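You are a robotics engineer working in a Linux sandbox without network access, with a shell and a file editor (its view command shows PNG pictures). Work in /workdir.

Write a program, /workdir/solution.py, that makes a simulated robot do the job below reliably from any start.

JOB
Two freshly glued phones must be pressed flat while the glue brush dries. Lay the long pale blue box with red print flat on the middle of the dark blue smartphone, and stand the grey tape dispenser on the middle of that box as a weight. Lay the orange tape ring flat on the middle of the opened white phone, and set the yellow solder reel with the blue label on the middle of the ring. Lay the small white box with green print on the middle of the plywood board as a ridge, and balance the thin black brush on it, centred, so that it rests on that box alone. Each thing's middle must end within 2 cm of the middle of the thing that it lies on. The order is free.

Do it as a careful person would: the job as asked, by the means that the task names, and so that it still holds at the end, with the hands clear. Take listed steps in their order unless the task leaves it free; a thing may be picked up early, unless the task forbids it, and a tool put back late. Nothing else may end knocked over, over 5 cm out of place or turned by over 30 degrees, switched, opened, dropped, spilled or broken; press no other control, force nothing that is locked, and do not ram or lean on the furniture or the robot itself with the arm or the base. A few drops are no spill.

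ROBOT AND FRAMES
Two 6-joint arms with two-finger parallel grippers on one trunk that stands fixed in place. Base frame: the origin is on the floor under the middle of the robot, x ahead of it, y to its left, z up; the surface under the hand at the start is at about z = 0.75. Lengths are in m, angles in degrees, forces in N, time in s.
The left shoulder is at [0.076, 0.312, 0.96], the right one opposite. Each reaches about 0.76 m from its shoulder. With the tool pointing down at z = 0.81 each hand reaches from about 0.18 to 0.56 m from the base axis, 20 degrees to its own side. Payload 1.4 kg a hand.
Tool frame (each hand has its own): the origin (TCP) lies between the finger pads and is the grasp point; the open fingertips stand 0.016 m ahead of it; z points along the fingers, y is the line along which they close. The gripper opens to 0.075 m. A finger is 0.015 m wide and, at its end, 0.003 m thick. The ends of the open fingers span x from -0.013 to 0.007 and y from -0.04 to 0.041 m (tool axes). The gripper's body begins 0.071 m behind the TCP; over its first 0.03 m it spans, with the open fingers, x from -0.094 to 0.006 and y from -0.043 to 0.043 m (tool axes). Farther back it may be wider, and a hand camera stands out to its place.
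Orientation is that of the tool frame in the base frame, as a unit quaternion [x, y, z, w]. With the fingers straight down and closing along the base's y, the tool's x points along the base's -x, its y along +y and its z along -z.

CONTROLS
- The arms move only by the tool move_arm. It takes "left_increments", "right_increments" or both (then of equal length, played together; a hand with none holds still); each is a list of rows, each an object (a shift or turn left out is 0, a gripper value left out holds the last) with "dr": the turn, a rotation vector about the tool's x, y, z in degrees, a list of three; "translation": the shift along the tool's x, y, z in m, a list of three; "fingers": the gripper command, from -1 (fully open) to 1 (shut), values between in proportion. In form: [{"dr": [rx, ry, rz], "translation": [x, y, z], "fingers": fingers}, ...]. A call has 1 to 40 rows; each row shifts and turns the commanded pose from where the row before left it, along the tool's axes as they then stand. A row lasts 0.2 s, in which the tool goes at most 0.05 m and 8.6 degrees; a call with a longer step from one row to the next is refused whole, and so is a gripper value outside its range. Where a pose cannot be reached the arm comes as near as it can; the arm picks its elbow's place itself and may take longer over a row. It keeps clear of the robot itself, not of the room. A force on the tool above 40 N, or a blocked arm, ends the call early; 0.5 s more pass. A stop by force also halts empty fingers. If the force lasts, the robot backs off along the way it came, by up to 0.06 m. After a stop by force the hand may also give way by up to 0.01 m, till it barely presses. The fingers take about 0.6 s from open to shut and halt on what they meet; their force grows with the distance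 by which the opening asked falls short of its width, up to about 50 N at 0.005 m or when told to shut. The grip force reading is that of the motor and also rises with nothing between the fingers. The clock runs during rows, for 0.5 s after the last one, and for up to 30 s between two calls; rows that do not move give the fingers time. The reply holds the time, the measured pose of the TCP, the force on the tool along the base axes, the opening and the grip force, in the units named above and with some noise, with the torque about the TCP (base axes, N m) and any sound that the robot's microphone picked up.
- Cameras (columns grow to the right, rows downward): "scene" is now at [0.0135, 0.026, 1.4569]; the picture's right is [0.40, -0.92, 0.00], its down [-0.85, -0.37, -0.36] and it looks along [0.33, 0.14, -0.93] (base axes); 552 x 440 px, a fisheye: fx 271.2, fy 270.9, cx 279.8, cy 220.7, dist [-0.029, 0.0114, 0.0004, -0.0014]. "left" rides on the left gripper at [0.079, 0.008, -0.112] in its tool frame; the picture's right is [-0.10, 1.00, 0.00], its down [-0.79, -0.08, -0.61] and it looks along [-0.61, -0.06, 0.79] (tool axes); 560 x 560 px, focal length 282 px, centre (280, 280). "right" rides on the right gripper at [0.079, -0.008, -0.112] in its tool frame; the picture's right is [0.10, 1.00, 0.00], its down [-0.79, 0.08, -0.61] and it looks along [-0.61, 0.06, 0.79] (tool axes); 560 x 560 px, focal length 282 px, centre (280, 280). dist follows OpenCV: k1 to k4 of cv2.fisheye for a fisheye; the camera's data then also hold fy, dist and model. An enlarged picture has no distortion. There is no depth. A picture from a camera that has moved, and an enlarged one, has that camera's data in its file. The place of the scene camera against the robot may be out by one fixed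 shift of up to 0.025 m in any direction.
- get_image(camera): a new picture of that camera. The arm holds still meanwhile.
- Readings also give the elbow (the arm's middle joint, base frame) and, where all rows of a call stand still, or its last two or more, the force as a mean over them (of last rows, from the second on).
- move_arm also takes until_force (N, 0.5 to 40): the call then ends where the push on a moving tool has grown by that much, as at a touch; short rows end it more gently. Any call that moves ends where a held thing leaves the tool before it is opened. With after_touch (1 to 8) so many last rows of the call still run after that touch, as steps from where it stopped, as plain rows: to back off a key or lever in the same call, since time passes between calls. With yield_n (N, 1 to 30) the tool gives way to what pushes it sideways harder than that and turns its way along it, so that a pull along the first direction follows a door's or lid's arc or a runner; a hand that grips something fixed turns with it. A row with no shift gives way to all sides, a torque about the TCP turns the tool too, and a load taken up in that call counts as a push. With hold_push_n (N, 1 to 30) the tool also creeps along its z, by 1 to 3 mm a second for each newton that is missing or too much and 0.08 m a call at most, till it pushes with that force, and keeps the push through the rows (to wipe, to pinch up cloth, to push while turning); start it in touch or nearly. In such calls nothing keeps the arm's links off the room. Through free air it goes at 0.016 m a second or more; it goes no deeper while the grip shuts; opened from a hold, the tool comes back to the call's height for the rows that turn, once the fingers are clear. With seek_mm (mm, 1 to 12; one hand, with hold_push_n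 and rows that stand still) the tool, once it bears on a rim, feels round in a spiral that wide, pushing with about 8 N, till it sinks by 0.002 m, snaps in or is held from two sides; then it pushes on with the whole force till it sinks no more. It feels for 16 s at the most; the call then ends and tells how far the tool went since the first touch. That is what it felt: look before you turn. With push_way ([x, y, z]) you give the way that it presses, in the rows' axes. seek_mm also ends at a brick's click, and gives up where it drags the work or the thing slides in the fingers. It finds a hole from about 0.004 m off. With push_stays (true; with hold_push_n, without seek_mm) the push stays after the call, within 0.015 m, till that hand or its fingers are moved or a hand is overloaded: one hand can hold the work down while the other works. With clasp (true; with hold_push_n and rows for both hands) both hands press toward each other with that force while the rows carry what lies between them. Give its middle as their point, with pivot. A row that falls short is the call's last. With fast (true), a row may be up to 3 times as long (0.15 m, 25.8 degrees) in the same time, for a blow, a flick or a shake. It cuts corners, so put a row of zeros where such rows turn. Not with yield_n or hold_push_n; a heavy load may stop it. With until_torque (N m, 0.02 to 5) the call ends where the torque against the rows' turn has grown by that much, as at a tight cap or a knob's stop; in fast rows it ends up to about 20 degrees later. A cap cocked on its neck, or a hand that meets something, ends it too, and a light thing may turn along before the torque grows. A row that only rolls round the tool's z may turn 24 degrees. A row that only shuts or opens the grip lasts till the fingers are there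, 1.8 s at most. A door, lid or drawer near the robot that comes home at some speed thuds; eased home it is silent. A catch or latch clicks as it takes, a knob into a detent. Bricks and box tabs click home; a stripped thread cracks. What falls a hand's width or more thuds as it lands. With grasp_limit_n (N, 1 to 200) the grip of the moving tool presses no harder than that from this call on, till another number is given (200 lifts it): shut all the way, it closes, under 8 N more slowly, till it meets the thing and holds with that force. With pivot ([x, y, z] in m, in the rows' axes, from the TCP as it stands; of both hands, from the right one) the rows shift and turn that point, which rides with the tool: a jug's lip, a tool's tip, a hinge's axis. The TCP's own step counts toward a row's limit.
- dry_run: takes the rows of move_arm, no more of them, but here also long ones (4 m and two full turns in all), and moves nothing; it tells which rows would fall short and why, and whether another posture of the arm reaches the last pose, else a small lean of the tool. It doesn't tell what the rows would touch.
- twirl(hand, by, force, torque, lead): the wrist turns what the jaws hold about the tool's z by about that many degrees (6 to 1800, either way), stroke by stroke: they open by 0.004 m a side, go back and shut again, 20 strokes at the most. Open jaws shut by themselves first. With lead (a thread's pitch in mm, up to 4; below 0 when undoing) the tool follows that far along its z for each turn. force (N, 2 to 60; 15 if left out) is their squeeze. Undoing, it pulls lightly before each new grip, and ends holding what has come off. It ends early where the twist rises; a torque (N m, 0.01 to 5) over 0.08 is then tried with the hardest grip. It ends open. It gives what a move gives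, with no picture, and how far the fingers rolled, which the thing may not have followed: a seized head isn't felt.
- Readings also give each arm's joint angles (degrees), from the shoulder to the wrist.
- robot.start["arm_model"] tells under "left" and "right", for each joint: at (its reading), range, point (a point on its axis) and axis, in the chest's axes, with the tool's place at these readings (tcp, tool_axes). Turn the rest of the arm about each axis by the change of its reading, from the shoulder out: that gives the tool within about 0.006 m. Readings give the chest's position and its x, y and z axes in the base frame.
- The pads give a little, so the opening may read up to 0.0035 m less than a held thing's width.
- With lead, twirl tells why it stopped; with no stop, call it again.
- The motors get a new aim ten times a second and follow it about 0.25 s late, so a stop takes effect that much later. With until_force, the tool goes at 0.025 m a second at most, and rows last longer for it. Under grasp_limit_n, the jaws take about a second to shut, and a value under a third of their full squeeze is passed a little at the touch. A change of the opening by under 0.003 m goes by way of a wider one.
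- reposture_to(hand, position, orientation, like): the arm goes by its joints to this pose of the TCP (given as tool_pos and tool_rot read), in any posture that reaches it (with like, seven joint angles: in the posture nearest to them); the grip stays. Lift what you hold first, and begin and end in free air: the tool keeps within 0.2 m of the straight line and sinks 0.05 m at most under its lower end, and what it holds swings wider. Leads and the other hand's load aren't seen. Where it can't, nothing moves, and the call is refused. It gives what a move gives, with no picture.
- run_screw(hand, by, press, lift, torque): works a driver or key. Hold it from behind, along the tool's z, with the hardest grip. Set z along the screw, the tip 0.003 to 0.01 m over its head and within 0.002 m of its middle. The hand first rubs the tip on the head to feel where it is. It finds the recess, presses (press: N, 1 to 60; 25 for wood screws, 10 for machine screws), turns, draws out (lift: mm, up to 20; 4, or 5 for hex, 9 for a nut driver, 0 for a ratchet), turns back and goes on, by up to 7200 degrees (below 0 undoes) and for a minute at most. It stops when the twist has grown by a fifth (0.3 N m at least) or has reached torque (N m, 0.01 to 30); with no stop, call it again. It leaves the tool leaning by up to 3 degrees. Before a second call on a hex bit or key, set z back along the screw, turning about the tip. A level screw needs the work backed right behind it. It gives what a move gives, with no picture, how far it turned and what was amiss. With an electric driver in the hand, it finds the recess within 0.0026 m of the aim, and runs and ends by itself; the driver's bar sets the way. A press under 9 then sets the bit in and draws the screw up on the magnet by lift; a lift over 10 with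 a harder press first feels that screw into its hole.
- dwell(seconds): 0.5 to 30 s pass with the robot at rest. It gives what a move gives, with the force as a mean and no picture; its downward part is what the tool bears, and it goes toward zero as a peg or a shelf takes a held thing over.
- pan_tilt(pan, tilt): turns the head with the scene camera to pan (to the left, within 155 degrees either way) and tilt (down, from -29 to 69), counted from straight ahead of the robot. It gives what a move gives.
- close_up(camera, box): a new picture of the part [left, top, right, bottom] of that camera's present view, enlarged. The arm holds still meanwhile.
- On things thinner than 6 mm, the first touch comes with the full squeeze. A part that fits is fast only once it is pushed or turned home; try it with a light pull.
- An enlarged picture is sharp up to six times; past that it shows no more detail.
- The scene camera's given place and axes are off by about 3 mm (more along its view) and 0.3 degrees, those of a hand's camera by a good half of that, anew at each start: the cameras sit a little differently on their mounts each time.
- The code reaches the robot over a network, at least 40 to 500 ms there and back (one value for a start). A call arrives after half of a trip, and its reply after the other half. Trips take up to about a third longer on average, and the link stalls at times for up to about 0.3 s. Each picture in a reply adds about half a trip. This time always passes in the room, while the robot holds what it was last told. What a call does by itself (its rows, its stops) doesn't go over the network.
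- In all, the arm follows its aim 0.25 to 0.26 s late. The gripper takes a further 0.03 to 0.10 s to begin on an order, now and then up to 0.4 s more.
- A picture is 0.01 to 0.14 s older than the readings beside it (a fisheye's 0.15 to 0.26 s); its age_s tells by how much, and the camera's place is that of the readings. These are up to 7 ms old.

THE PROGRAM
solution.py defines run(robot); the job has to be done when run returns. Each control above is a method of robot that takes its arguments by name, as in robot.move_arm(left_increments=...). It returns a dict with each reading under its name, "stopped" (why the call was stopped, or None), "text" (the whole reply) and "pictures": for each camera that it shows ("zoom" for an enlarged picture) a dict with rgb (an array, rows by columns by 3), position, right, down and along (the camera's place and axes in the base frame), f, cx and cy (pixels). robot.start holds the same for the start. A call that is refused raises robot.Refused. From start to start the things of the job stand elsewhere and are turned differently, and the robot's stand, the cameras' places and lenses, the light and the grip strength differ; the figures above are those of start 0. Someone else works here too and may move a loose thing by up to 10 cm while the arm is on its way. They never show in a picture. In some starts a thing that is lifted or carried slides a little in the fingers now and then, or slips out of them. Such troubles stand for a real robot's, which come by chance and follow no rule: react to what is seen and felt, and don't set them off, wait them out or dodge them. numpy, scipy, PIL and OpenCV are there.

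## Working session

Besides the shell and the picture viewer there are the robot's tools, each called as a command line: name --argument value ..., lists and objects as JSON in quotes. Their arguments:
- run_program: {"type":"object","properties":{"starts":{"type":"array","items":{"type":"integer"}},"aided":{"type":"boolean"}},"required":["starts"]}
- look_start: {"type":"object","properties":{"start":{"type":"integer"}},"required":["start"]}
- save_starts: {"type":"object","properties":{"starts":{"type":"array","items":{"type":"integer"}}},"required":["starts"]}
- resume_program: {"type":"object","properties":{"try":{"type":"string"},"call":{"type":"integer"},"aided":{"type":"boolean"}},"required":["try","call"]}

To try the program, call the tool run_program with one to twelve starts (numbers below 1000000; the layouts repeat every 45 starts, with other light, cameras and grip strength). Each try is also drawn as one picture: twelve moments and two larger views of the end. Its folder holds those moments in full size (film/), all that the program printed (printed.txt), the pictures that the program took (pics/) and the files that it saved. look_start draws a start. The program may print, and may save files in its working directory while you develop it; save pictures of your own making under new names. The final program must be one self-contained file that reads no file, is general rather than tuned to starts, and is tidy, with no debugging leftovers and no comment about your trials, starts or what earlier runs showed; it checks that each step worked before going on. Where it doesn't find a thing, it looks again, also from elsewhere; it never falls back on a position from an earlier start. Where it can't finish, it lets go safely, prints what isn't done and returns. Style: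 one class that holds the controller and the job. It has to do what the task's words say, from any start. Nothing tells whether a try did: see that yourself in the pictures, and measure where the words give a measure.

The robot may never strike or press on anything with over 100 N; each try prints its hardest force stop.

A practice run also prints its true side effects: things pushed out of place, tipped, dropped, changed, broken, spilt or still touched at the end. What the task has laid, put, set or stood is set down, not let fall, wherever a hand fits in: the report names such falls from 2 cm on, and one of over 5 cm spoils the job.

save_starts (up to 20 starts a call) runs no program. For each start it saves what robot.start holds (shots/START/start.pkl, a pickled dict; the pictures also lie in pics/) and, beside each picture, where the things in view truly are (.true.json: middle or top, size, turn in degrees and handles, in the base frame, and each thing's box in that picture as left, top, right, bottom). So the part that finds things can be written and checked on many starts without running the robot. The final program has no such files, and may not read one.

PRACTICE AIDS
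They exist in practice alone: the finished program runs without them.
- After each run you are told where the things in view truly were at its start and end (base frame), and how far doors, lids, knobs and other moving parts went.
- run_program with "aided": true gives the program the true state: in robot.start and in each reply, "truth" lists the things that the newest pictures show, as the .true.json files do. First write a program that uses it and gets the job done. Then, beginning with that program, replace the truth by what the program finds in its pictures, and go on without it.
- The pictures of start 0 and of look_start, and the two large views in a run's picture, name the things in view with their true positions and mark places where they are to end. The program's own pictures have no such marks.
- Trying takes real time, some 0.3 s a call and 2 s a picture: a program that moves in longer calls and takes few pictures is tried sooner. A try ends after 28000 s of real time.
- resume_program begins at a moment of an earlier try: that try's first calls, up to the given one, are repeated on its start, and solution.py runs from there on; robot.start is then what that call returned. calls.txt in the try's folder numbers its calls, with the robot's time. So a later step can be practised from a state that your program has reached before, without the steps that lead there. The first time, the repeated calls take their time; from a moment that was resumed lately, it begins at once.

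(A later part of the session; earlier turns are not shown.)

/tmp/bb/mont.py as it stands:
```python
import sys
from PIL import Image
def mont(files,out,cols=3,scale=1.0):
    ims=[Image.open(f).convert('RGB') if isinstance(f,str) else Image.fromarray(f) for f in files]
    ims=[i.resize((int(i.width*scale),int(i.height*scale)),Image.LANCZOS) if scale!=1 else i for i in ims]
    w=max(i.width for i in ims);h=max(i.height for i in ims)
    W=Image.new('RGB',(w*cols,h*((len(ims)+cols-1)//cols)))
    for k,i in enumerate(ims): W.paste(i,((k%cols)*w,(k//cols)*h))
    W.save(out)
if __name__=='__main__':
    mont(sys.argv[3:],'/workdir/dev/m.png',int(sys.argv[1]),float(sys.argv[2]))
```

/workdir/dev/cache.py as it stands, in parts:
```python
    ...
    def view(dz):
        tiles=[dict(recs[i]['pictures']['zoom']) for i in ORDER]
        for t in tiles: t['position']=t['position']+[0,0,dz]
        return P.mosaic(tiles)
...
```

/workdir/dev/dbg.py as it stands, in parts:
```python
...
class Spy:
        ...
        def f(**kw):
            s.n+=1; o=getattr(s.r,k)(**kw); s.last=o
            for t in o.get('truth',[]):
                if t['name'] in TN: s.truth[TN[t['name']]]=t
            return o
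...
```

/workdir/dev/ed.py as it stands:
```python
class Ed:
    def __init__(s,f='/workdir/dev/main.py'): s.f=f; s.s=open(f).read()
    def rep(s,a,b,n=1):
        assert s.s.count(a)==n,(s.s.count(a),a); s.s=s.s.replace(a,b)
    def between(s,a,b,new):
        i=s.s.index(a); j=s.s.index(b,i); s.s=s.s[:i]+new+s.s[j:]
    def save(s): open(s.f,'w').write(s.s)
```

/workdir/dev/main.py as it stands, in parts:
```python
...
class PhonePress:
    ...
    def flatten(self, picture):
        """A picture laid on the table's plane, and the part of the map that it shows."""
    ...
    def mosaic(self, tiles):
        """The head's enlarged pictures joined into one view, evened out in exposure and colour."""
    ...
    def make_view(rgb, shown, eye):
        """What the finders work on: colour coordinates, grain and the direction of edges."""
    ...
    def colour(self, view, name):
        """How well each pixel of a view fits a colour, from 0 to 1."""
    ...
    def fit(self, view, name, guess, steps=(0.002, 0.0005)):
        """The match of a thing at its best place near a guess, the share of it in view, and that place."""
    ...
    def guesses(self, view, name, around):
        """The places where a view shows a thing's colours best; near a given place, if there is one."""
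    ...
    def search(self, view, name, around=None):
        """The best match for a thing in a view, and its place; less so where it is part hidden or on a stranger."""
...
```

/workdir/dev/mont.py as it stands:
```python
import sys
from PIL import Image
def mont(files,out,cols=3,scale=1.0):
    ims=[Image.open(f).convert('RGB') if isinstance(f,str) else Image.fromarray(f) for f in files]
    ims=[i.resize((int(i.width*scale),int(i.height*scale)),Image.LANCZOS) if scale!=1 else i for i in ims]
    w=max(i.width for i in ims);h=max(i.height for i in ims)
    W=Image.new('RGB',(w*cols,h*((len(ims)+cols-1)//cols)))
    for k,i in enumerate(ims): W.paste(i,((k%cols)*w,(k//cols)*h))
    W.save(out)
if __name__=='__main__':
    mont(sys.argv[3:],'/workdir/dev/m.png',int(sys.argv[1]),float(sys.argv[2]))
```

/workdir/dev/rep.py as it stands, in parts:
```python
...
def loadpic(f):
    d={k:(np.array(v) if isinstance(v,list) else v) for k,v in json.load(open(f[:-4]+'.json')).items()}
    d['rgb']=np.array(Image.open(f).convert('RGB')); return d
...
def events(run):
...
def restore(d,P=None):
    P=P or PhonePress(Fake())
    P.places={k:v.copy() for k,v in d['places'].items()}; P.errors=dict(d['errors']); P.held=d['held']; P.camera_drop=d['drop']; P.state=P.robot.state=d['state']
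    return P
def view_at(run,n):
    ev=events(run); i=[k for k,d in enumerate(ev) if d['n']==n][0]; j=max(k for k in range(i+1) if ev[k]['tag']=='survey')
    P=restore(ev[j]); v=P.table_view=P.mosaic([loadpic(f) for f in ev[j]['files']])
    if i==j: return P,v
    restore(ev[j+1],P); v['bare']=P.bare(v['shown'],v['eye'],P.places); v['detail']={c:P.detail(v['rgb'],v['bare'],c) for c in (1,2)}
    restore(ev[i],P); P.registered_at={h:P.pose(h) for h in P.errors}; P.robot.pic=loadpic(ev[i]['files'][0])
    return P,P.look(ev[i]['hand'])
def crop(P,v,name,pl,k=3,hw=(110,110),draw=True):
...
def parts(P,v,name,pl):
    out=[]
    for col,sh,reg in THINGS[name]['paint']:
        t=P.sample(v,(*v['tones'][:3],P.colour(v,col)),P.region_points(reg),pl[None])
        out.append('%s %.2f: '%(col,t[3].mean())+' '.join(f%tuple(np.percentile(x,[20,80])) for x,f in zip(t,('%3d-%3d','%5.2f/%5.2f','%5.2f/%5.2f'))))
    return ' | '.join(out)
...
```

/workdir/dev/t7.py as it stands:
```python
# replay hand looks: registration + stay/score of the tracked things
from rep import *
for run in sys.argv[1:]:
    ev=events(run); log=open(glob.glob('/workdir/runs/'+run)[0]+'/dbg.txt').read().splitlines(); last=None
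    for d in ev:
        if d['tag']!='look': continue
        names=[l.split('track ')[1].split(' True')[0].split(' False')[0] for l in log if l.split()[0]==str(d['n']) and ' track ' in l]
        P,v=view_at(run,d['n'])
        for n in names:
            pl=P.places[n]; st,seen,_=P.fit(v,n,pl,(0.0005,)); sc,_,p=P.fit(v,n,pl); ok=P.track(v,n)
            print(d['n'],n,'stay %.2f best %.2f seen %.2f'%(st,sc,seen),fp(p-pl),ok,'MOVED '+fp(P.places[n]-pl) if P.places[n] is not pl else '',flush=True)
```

View /tmp/a.png

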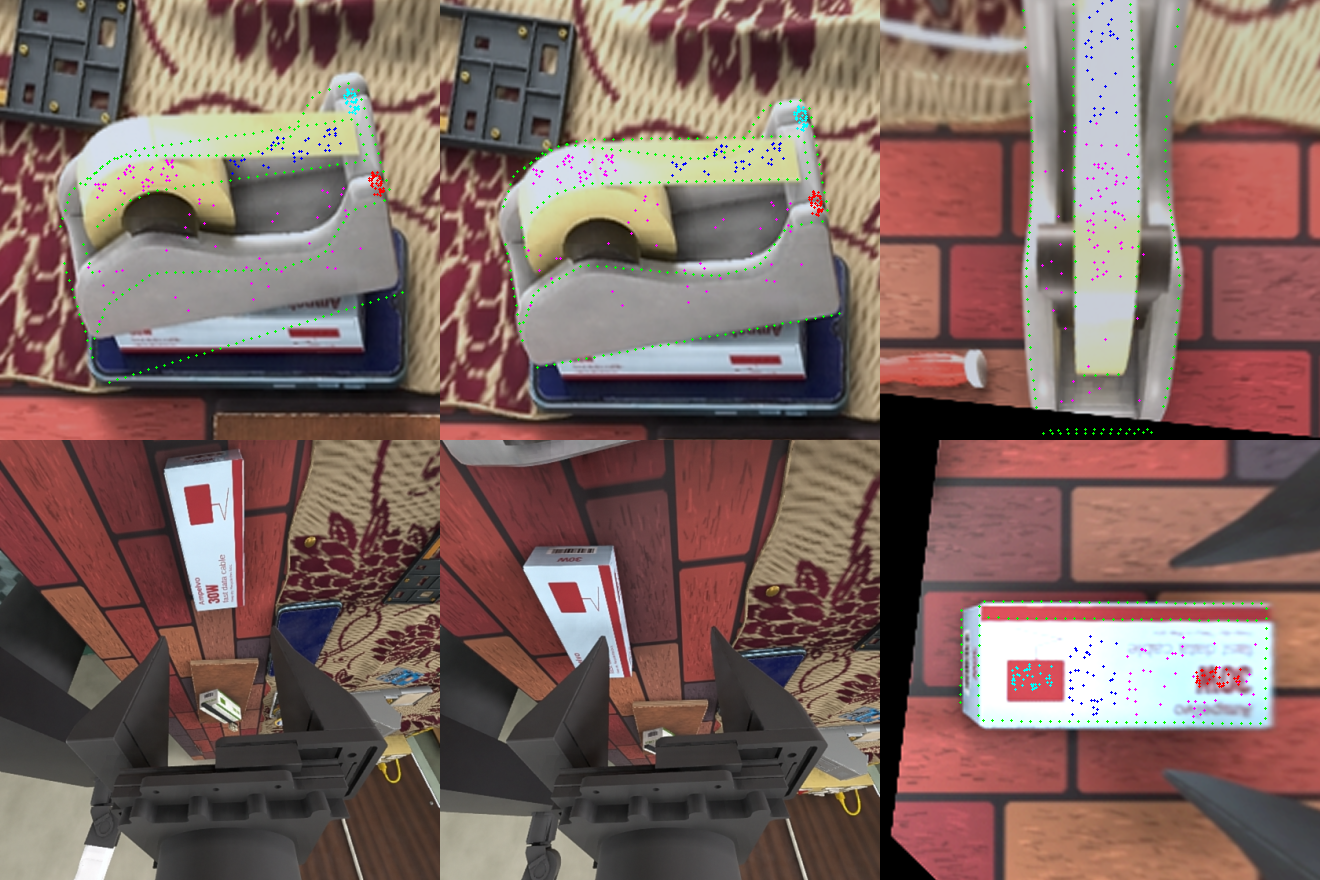

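```bash
cd /workdir/dev && cp main.py main_v6.py && python3 - <<'EOF'
from ed import Ed
e=Ed()
e.rep('''    "glossy cream": ((135, 999), (-0.05, 0.075), (-0.012, 0.17)),
''','')
e.rep('''    "pale": (''','''    "pale blue": ((135, 999), (-0.11, 0.04), (-0.07, 0.045)),
    "pale": (''')
e.rep('''(0.05, 0.12)),
}
''','''(0.05, 0.12)),
}
BURNT_OUT = 228  # glare leaves no colour beyond this, so it counts for any glossy one
''')
e.rep('''paint=[("cream", 0.7, (-48, -12, -6, 6, 67, 71)), ("glossy cream", 0.85, (10, 60, -6, 6, 58, 63)),''','''paint=[("glossy cream", 0.8, (-48, -12, -6, 6, 67, 71)), ("glossy cream", 0.85, (10, 60, -6, 6, 58, 63)),''')
e.rep('''paint=[("white", 0.75, (-57, -2, -14, 23, 24, 24)), ("white", 0.95, (2, 22, -14, 23, 24, 24)),''','''paint=[("pale blue", 0.75, (-57, -2, -14, 23, 24, 24)), ("pale blue", 0.95, (2, 22, -14, 23, 24, 24)),''')
e.rep('''        rgb, shown = self.flatten(tiles[0])
        for tile in tiles[1:]:
            part, new = self.flatten(tile)
''','''        rgb, shown = self.flatten(tiles[0])
        glare = rgb.min(2) > BURNT_OUT
        for tile in tiles[1:]:
            part, new = self.flatten(tile)
            glare[new & ~shown] = part[new & ~shown].min(1) > BURNT_OUT
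''')
e.rep('''self.make_view(rgb, shown, tiles[0]["position"])''','''self.make_view(rgb, shown, glare, tiles[0]["position"])''')
e.rep('''def make_view(rgb, shown, eye):''','''def make_view(rgb, shown, glare, eye):''')
e.rep('''        return dict(rgb=rgb, shown=shown, eye=eye, edges=((dd - rr) / scale, 2 * dr / scale), colours={},
                    tones=(total / 3, (red - green) / total, (green - blue) / total, grain))''','''        return dict(rgb=rgb, shown=shown, glare=glare, eye=eye, edges=((dd - rr) / scale, 2 * dr / scale),
                    tones=(total / 3, (red - green) / total, (green - blue) / total, grain), colours={})''')
e.rep('''            return 1 - self.colour(view, name[4:])
''','''            return 1 - self.colour(view, name.removeprefix("not "))
        if name.startswith("glossy "):
            return np.maximum(self.colour(view, name.removeprefix("glossy ")), view["glare"])
''')
e.rep('''        rgb, shown = self.flatten(picture)
        eye = picture["position"]
        rows, columns''','''        rgb, shown = self.flatten(picture)
        glare, eye = rgb.min(2) > BURNT_OUT, picture["position"]
        rows, columns''')
e.rep('''self.make_view(rgb, shown, eye)''','''self.make_view(rgb, shown, glare, eye)''')
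e.save()
EOF
cat > t14.py <<'EOF'
# head views of aided runs: global search margins and errors for the dispenser and the blue box
from rep import *
for run in sorted(glob.glob('/workdir/runs/02[025]_*'))[int(sys.argv[1])::2]:
    run=os.path.basename(run); ev=[d for d in events(run) if d['tag']=='survey']; out=run[9:]
    for k in (1,-1):
        d=ev[k]; P=restore(d); v=P.mosaic([loadpic(f) for f in d['files']]); T=d['truth']
        off=np.median([P.places[n][:2]-T[n]['centre'][:2] for n in ('smartphone','board','blue box','white box','ring','white phone') if n in T and n in P.places],0)
        for name in ('dispenser','blue box') if k==1 else ('dispenser',):
            old=P.places[name]
            if k==1:
                del P.places[name]
                fits=sorted([P.fit(v,name,g) for g in P.guesses(v,name,None)],key=lambda f:-f[0]*(f[1]>.35)); b=fits[0]
                o=[f[0] for f in fits if np.linalg.norm((f[2]-b[2])[:2])>0.03 and f[1]>.35] or [0]
                P.places[name]=old
            else: b=P.fit(v,name,old); o=[0]
            out+=' | %.2f/%.2f (%.0f %.0f)'%(b[0],o[0],*((b[2][:2]-off-T[name]['centre'][:2])*1000))
    print(out,flush=True)
EOF
python3 t14.py 0 > /tmp/o0 & python3 t14.py 1; wait; cat /tmp/o0; (python3 t7.py 022_start230 025_start300 | grep dispenser > /tmp/o1) & python3 t7.py 025_start305 025_start304 | grep "blue box"; wait; cat /tmp/o1
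```

```text
152 | 1.57/1.01 (2 3) | 1.86/0.86 (1 3) | 1.44/0.00 (2 0)
158 | 1.63/1.19 (2 -1) | 1.89/0.82 (3 1) | 1.44/0.00 (1 1)
163 | 1.60/1.04 (0 5) | 1.96/0.77 (0 1) | 1.47/0.00 (1 0)
180 | 1.54/1.00 (-2 7) | 1.78/0.74 (-0 4) | 1.50/0.00 (2 0)
227 | 1.63/1.05 (1 1) | 1.92/0.94 (-1 1) | 1.41/0.00 (2 1)
230 | 1.57/1.00 (0 3) | 1.86/0.80 (-1 1) | 1.45/0.00 (1 1)
235 | 1.64/1.20 (-1 2) | 1.96/0.84 (-0 2) | 1.45/0.00 (2 1)
239 | 1.63/1.04 (2 1) | 1.94/0.79 (2 0) | 1.44/0.00 (1 1)
243 | 1.58/1.02 (-2 3) | 1.90/0.84 (0 3) | 1.40/0.00 (0 0)
283 | 1.59/1.08 (-2 0) | 1.91/0.85 (-0 -0) | 1.45/0.00 (1 -0)
302 | 1.59/1.13 (-3 3) | 1.92/0.92 (-2 3) | 1.46/0.00 (-0 3)
305 | 1.59/1.08 (-0 4) | 1.85/0.73 (-0 4) | 1.45/0.00 (1 2)
151 | 1.56/1.07 (2 2) | 1.81/0.84 (0 -1) | 1.43/0.00 (-1 1)
155 | 1.66/1.09 (0 -2) | 1.97/0.80 (2 -0) | 1.44/0.00 (-0 -1)
160 | 1.59/1.04 (2 3) | 1.81/0.87 (0 2) | 1.47/0.00 (0 -0)
173 | 1.58/1.11 (-4 1) | 1.79/0.89 (-1 1) | 1.50/0.00 (-0 1)
216 | 1.61/1.07 (-2 0) | 1.82/0.77 (0 0) | 1.46/0.00 (2 -1)
228 | 1.57/1.08 (-6 1) | 1.81/0.76 (-1 0) | 1.45/0.00 (1 0)
234 | 1.57/1.13 (0 0) | 1.85/0.89 (-0 1) | 1.41/0.00 (2 -0)
236 | 1.53/1.07 (-2 4) | 1.78/0.80 (0 3) | 1.49/0.00 (1 1)
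240 | 1.60/1.13 (-1 -0) | 1.84/0.84 (-0 0) | 1.46/0.00 (1 -0)
276 | 1.60/1.07 (-3 -0) | 1.91/0.85 (1 -0) | 1.41/0.00 (0 -0)
300 | 1.51/1.09 (1 2) | 1.80/0.83 (2 1) | 1.43/0.00 (1 -0)
304 | 1.67/1.13 (-1 -1) | 1.94/0.93 (0 -0) | 1.45/0.00 (-0 -0)
189 blue box stay 1.53 best 1.53 seen 1.00 [-2 -1 0 0] True 
192 blue box stay 1.50 best 1.50 seen 1.00 [-2 -1 0 0] True 
238 blue box stay 0.70 best 0.70 seen 0.00 [0 0 0 0] True 
184 blue box stay 1.67 best 1.67 seen 1.00 [-1 -1 0 -1] True 
187 blue box stay 1.56 best 1.56 seen 1.00 [-2 -1 0 0] True 
236 blue box stay 0.70 best 1.06 seen 0.00 [-3 10 0 -5] True 
207 dispenser stay 1.44 best 1.44 seen 0.84 [2 -2 0 1] True 
210 dispenser stay 1.57 best 1.57 seen 0.86 [2 -2 0 0] True 
223 dispenser stay 1.58 best 1.58 seen 0.84 [2 -2 0 0] True 
236 dispenser stay 1.48 best 1.50 seen 0.84 [4 -2 0 0] True 
241 dispenser stay 1.46 best 1.51 seen 0.86 [4 -2 0 1] True 
224 dispenser stay 1.64 best 1.64 seen 0.87 [3 -1 0 -0] True 
228 dispenser stay 1.60 best 1.61 seen 0.87 [4 -1 0 -0] True 
```

```bash
cd /workdir && python3 - <<'EOF'
import re,glob,collections
S=collections.defaultdict(list)
for f in sorted(glob.glob('runs/02[0235]_*/dbg.txt')):
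    for l in open(f):
        m=re.search(r'^\s*(\d+) .* track ([a-z ]+) (True|False) stay ([-\d.]+) seen ([\d.]+) best ([-\d.]+)',l)
        if m and float(m[5])>.35 and 'MOVED' not in l: S[m[2]].append((float(m[6]),f[5:8]+':'+f[14:17],m[1],m[5]))
for n,v in S.items():
    v.sort(); print(n,len(v),' '.join('%.2f(%s@%s s%s)'%x for x in v[:5]))
EOF
```

```text
ring 102 0.96(023:249@189 s0.59) 1.40(022:227@21 s1.00) 1.42(020:180@46 s1.00) 1.51(022:243@20 s1.00) 1.55(022:227@24 s1.00)
white phone 30 1.49(023:244@60 s0.75) 1.62(022:227@37 s1.00) 1.65(025:283@32 s0.92) 1.67(020:160@107 s0.80) 1.71(020:163@32 s0.81)
reel 85 1.07(020:160@133 s1.00) 1.32(020:160@136 s1.00) 1.34(023:244@135 s1.00) 1.38(020:173@140 s1.00) 1.42(023:244@111 s1.00)
white box 101 1.61(022:239@144 s0.43) 1.62(023:246@169 s1.00) 1.65(020:158@87 s1.00) 1.66(020:160@213 s0.37) 1.67(020:155@135 s0.37)
board 27 1.52(022:227@113 s0.52) 1.55(022:227@116 s0.56) 1.57(025:302@104 s0.69) 1.60(023:246@179 s0.64) 1.60(023:249@306 s0.66)
brush 76 1.14(023:252@175 s1.00) 1.23(023:244@278 s1.00) 1.28(023:244@275 s1.00) 1.29(025:300@154 s1.00) 1.40(023:252@173 s0.99)
blue box 77 0.12(020:160@271 s1.00) 1.15(020:160@279 s0.82) 1.18(020:160@241 s0.72) 1.23(025:304@187 s1.00) 1.24(025:305@192 s1.00)
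smartphone 31 1.50(025:300@204 s0.36) 1.54(025:276@203 s0.36) 1.55(022:230@181 s0.37) 1.55(023:252@277 s0.37) 1.56(020:152@178 s0.36)
dispenser 72 0.48(023:252@320 s1.00) 0.95(022:230@210 s0.91) 0.96(022:230@223 s0.89) 1.08(022:230@236 s0.89) 1.10(022:230@241 s0.91)
```

```bash
cd /workdir/dev && cat > t9.py <<'EOF'
from rep import *
a=[];b=[]
for run,n,name in (('020_start160',133,'reel'),('020_start160',136,'reel'),('023_start252',175,'brush'),('020_start160',241,'blue box')):
    P,v=view_at(run,n); pl=P.places[name]; print(run,n,'%.2f'%P.fit(v,name,pl)[0],parts(P,v,name,pl))
    a.append(cv2.resize(P.robot.pic['rgb'],(440,440),interpolation=cv2.INTER_AREA)); b.append(crop(P,v,name,pl,2,draw=2))
Image.fromarray(np.vstack([np.hstack(a),np.hstack(b)])).save('/tmp/a.png')
EOF
python3 t9.py; grep -h "^271\|^279" ../runs/020_start160/dbg.txt | cut -c1-170; grep -h "^320" ../runs/023_start252/dbg.txt | cut -c1-170
```

```text
020_start160 133 1.07 blue 0.21: 153-170 -0.03/ 0.01 -0.04/-0.00 | yellow 0.56: 143-164  0.01/ 0.01  0.03/ 0.18 | white 1.00: 169-170  0.01/ 0.01 -0.00/-0.00
020_start160 136 1.32 blue 0.38: 138-172 -0.05/ 0.01 -0.09/ 0.00 | yellow 0.61: 142-163  0.01/ 0.01  0.06/ 0.20 | white 0.99: 169-172  0.00/ 0.01 -0.00/ 0.00
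023_start252 175 1.14 black 0.62:  51- 58  0.04/ 0.04  0.00/ 0.00 | black 0.39:  63- 70  0.04/ 0.05  0.00/ 0.01 | bristles 0.50:  63-120  0.06/ 0.08  0.05/ 0.07 | not black 1.00:  83-116  0.17/ 0.26  0.02/ 0.05 | not black 1.00:  58- 95  0.18/ 0.26  0.02/ 0.06
020_start160 241 1.58 pale blue 0.92: 229-300 -0.07/ 0.01 -0.03/-0.03 | pale blue 1.00: 272-284 -0.08/-0.07 -0.03/-0.03 | red 1.00: 106-110  0.36/ 0.36 -0.03/-0.02 | red 0.26: 146-209  0.04/ 0.19 -0.03/-0.02
271 376.7    track blue box False stay 0.10 seen 1.00 best 0.12 [8 -2 0 7]  search 0.54 1.00 [-122 81 -9 276] (132 -127)
271 376.7 SURVEY drop 15 real 514 dispenser [505 342 750 -0]; reel [622 -134 769 3]; white box [497 -39 759 50]; smartphone [608 83 750 270]; white phone [630 -136 750 90
271 376.7    errs dispenser(2 3) reel(-16 0) white box(-0 -1) smartphone(-1 2) white phone(2 -0) board(0 -1) ring(0 0) brush(-0 -0) blue box(0 2) TRUE {'ring': 4, 'reel':
271 376.7    miss {'ring': 4.5, 'reel': 7.3, 'white box': 2.6, 'brush': 3.0} missing []
271 376.7 ADVANCE blue box [470 215 750 93]
271 376.7   plan blue box  smartphone 1.56 left [468 242 772 273 35 0]
271 376.7   plan blue box  smartphone 2.51 right [471 186 771 93 45 0]
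279 394.6   look left 88 87 [ 2.4 -1.7  0.5] [-7.7 12.3  1.3] 
279 394.6    track blue box True stay 1.15 seen 0.82 best 1.15 [-2 -2 0 0]  search 0.94 0.34 [-24 113 72 -2] (0 2)
279 394.6   plan blue box  smartphone 1.56 left [468 242 772 273 35 0]
320 532.6    track dispenser False stay 0.35 seen 1.00 best 0.48 [3 9 0 6]  search 1.19 1.00 [14 38 -33 388] (9 -21)
320 532.6    track blue box True stay 1.26 seen 1.00 best 1.26 [0 -1 0 0] MOVED [0 -1 0 0] search 1.21 1.00 [-15 -0 0 544] (-0 -0)
320 532.6 SURVEY drop 12 real 716 reel [507 -97 769 -5]; blue box [496 113 759 -269]; white box [390 -10 759 60]; smartphone [499 113 750 270]; white phone [521 -107 750 
320 532.6    errs reel(-15 1) blue box(0 -0) white box(0 -1) smartphone(-0 2) white phone(1 0) board(1 -1) ring(-0 -1) brush(-0 0) TRUE {'ring': 9, 'reel': 6, 'white box'
320 532.6    miss {'ring': 9.1, 'reel': 1.1, 'white box': 3.3, 'brush': 2.7, 'blue box': 3.6} missing ['dispenser']
320 532.6    LIES dispenser [0.504, 0.19, 0.817] 126.0 26 None
320 532.6 LOOK AROUND left
```

View /tmp/a.png

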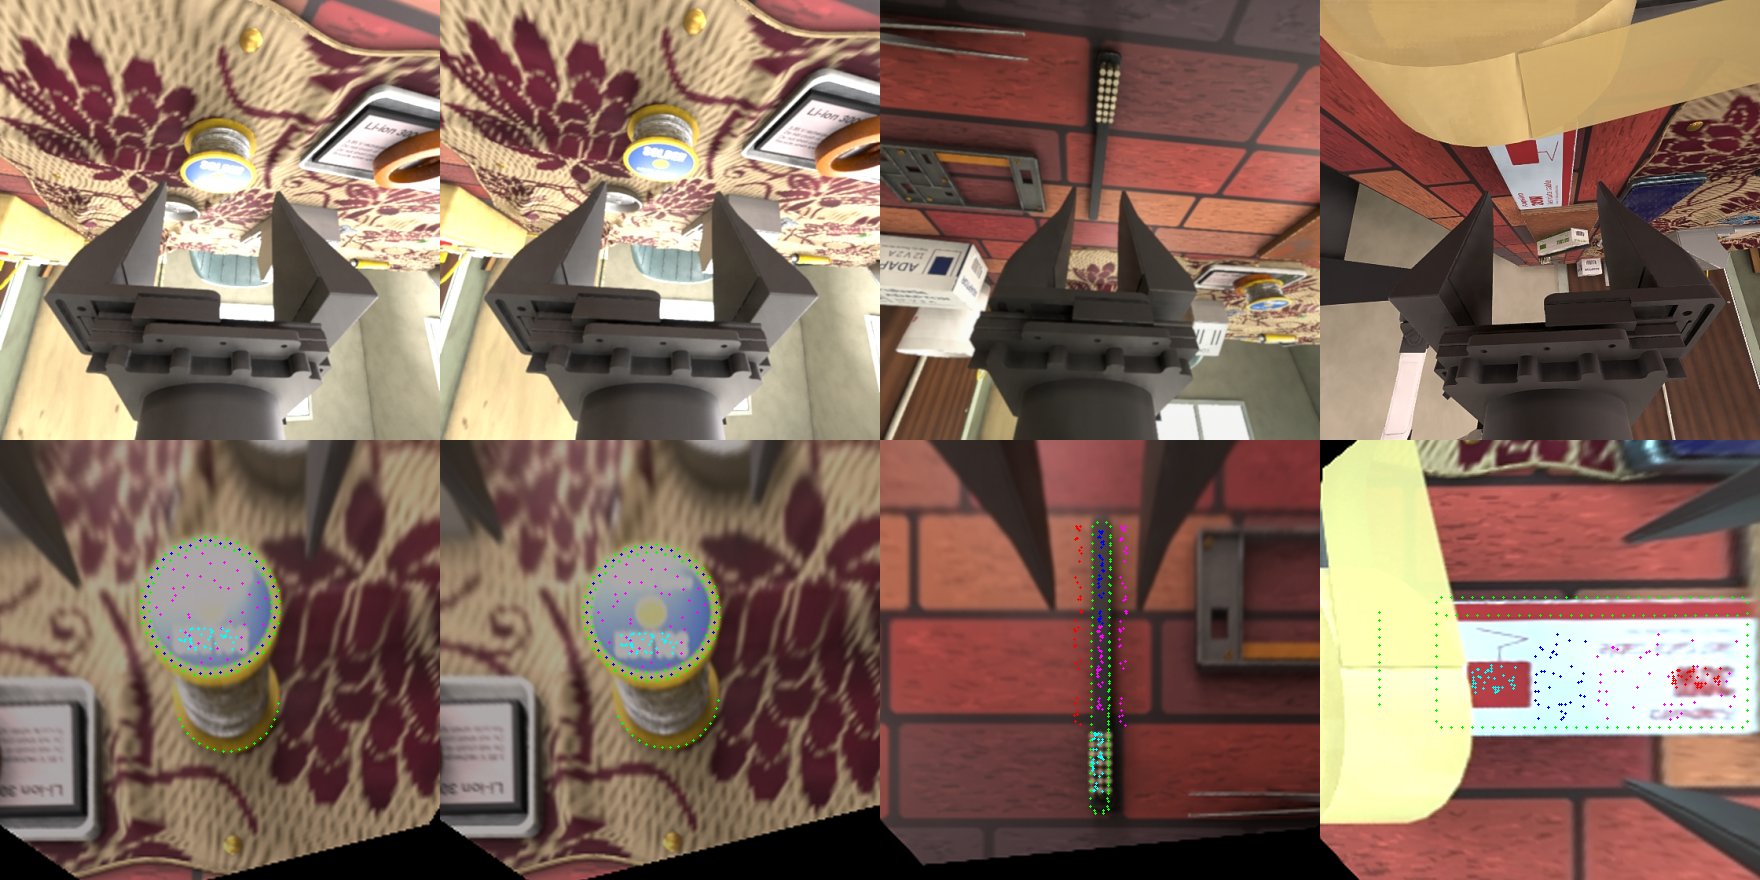

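```bash
cd /workdir/dev && python3 - <<'EOF'
from ed import Ed
e=Ed()
e.rep('''paint=[("blue", 0.65''','''paint=[("glossy blue", 0.65''')
e.rep('''"black": ((24, 108), (-0.035, 0.04),''','''"black": ((24, 108), (-0.035, 0.048),''')
e.save()
EOF
cat > t14.py <<'EOF'
# head views of aided runs: global search margins
from rep import *
names=sys.argv[2:]; R={n:[] for n in names}
for run in sorted(glob.glob('/workdir/runs/02[025]_*'))[int(sys.argv[1])::2]:
    run=os.path.basename(run); d=[d for d in events(run) if d['tag']=='survey'][1]
    P=restore(d); v=P.mosaic([loadpic(f) for f in d['files']])
    for name in names:
        old=P.places.pop(name)
        fits=sorted([P.fit(v,name,g) for g in P.guesses(v,name,None)],key=lambda f:-f[0]*(f[1]>.35)); b=fits[0]
        o=[f[0]-.5*max(.9-f[1],0) for f in fits if np.linalg.norm((f[2]-b[2])[:2])>(0.07 if name=='brush' else .03) and f[1]>.35] or [0]
        P.places[name]=old; R[name].append('%.2f/%.2f%s'%(b[0],max(o),'!' if np.abs(b[2]-old)[:3].max()>.005 else ''))
for n in names: print(n,*R[n])
EOF
python3 t14.py 0 reel brush > /tmp/o0 & python3 t14.py 1 reel brush; wait; cat /tmp/o0; python3 t9.py | cut -c1-24; awk 'length>120{print FILENAME": "FNR": "length}' main.py; python3 mock.py "[0,41]" | cut -c1-150
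```

```text
reel 1.96/0.56 1.94/0.60 1.95/0.23 1.94/0.68 1.94/0.25 1.93/0.56 1.96/0.00 1.96/0.00 1.92/0.68 1.92/0.67 1.95/0.60 1.94/0.67
brush 1.59/0.95 1.60/0.98 1.59/0.88 1.57/0.92 1.60/0.99 1.59/0.75 1.52/0.90 1.53/0.90 1.53/0.82 1.56/0.93 1.49/1.23 1.59/0.90
reel 1.95/0.52 1.96/0.68 1.94/0.58 1.93/0.80 1.98/0.00 1.94/0.67 1.92/0.64 1.93/0.49 1.90/0.72 1.94/0.45 1.91/0.73 1.98/0.28
brush 1.49/0.92 1.56/1.20 1.54/1.16 1.55/1.24 1.59/1.00 1.56/0.92 1.50/1.28 1.57/0.87 1.53/0.75 1.59/0.87 1.55/1.16 1.58/1.11
020_start160 133 1.44 gl
020_start160 136 1.52 gl
023_start252 175 1.31 bl
020_start160 241 1.58 pa
0 HOOK [745 93 775 -66 45 43]|rig l45 RIM31 3.9|rel r25 0.0|whx r15 0.3|brh r15 0.1|blx l25 0.6|dir l35 0.5 w0.5 
41 rig r45 RIM23 2.2|rel r40 0.3|whx r25 0.4|brh r25 0.2|blx l30 0.8|dir l35 0.5 w0.2 
```

```bash
cd /workdir; cat dev/build.sh; wc -l dev/main.py; ls runs | tail -5
```

```text
#!/bin/bash
cd /workdir
if [ "$1" = final ]; then cp dev/main.py solution.py; else
python3 - "$@" <<'PY'
import sys
s=open('dev/main.py').read(); s=s[:s.rindex('def run(robot):')]+open('dev/dbg.py').read()
for f in sys.argv[1:]: s+='\n'+open(f).read()
open('solution.py','w').write(s)
PY
fi
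python3 -m py_compile solution.py && echo built
1106 dev/main.py
025_start283
025_start300
025_start302
025_start304
025_start305
```

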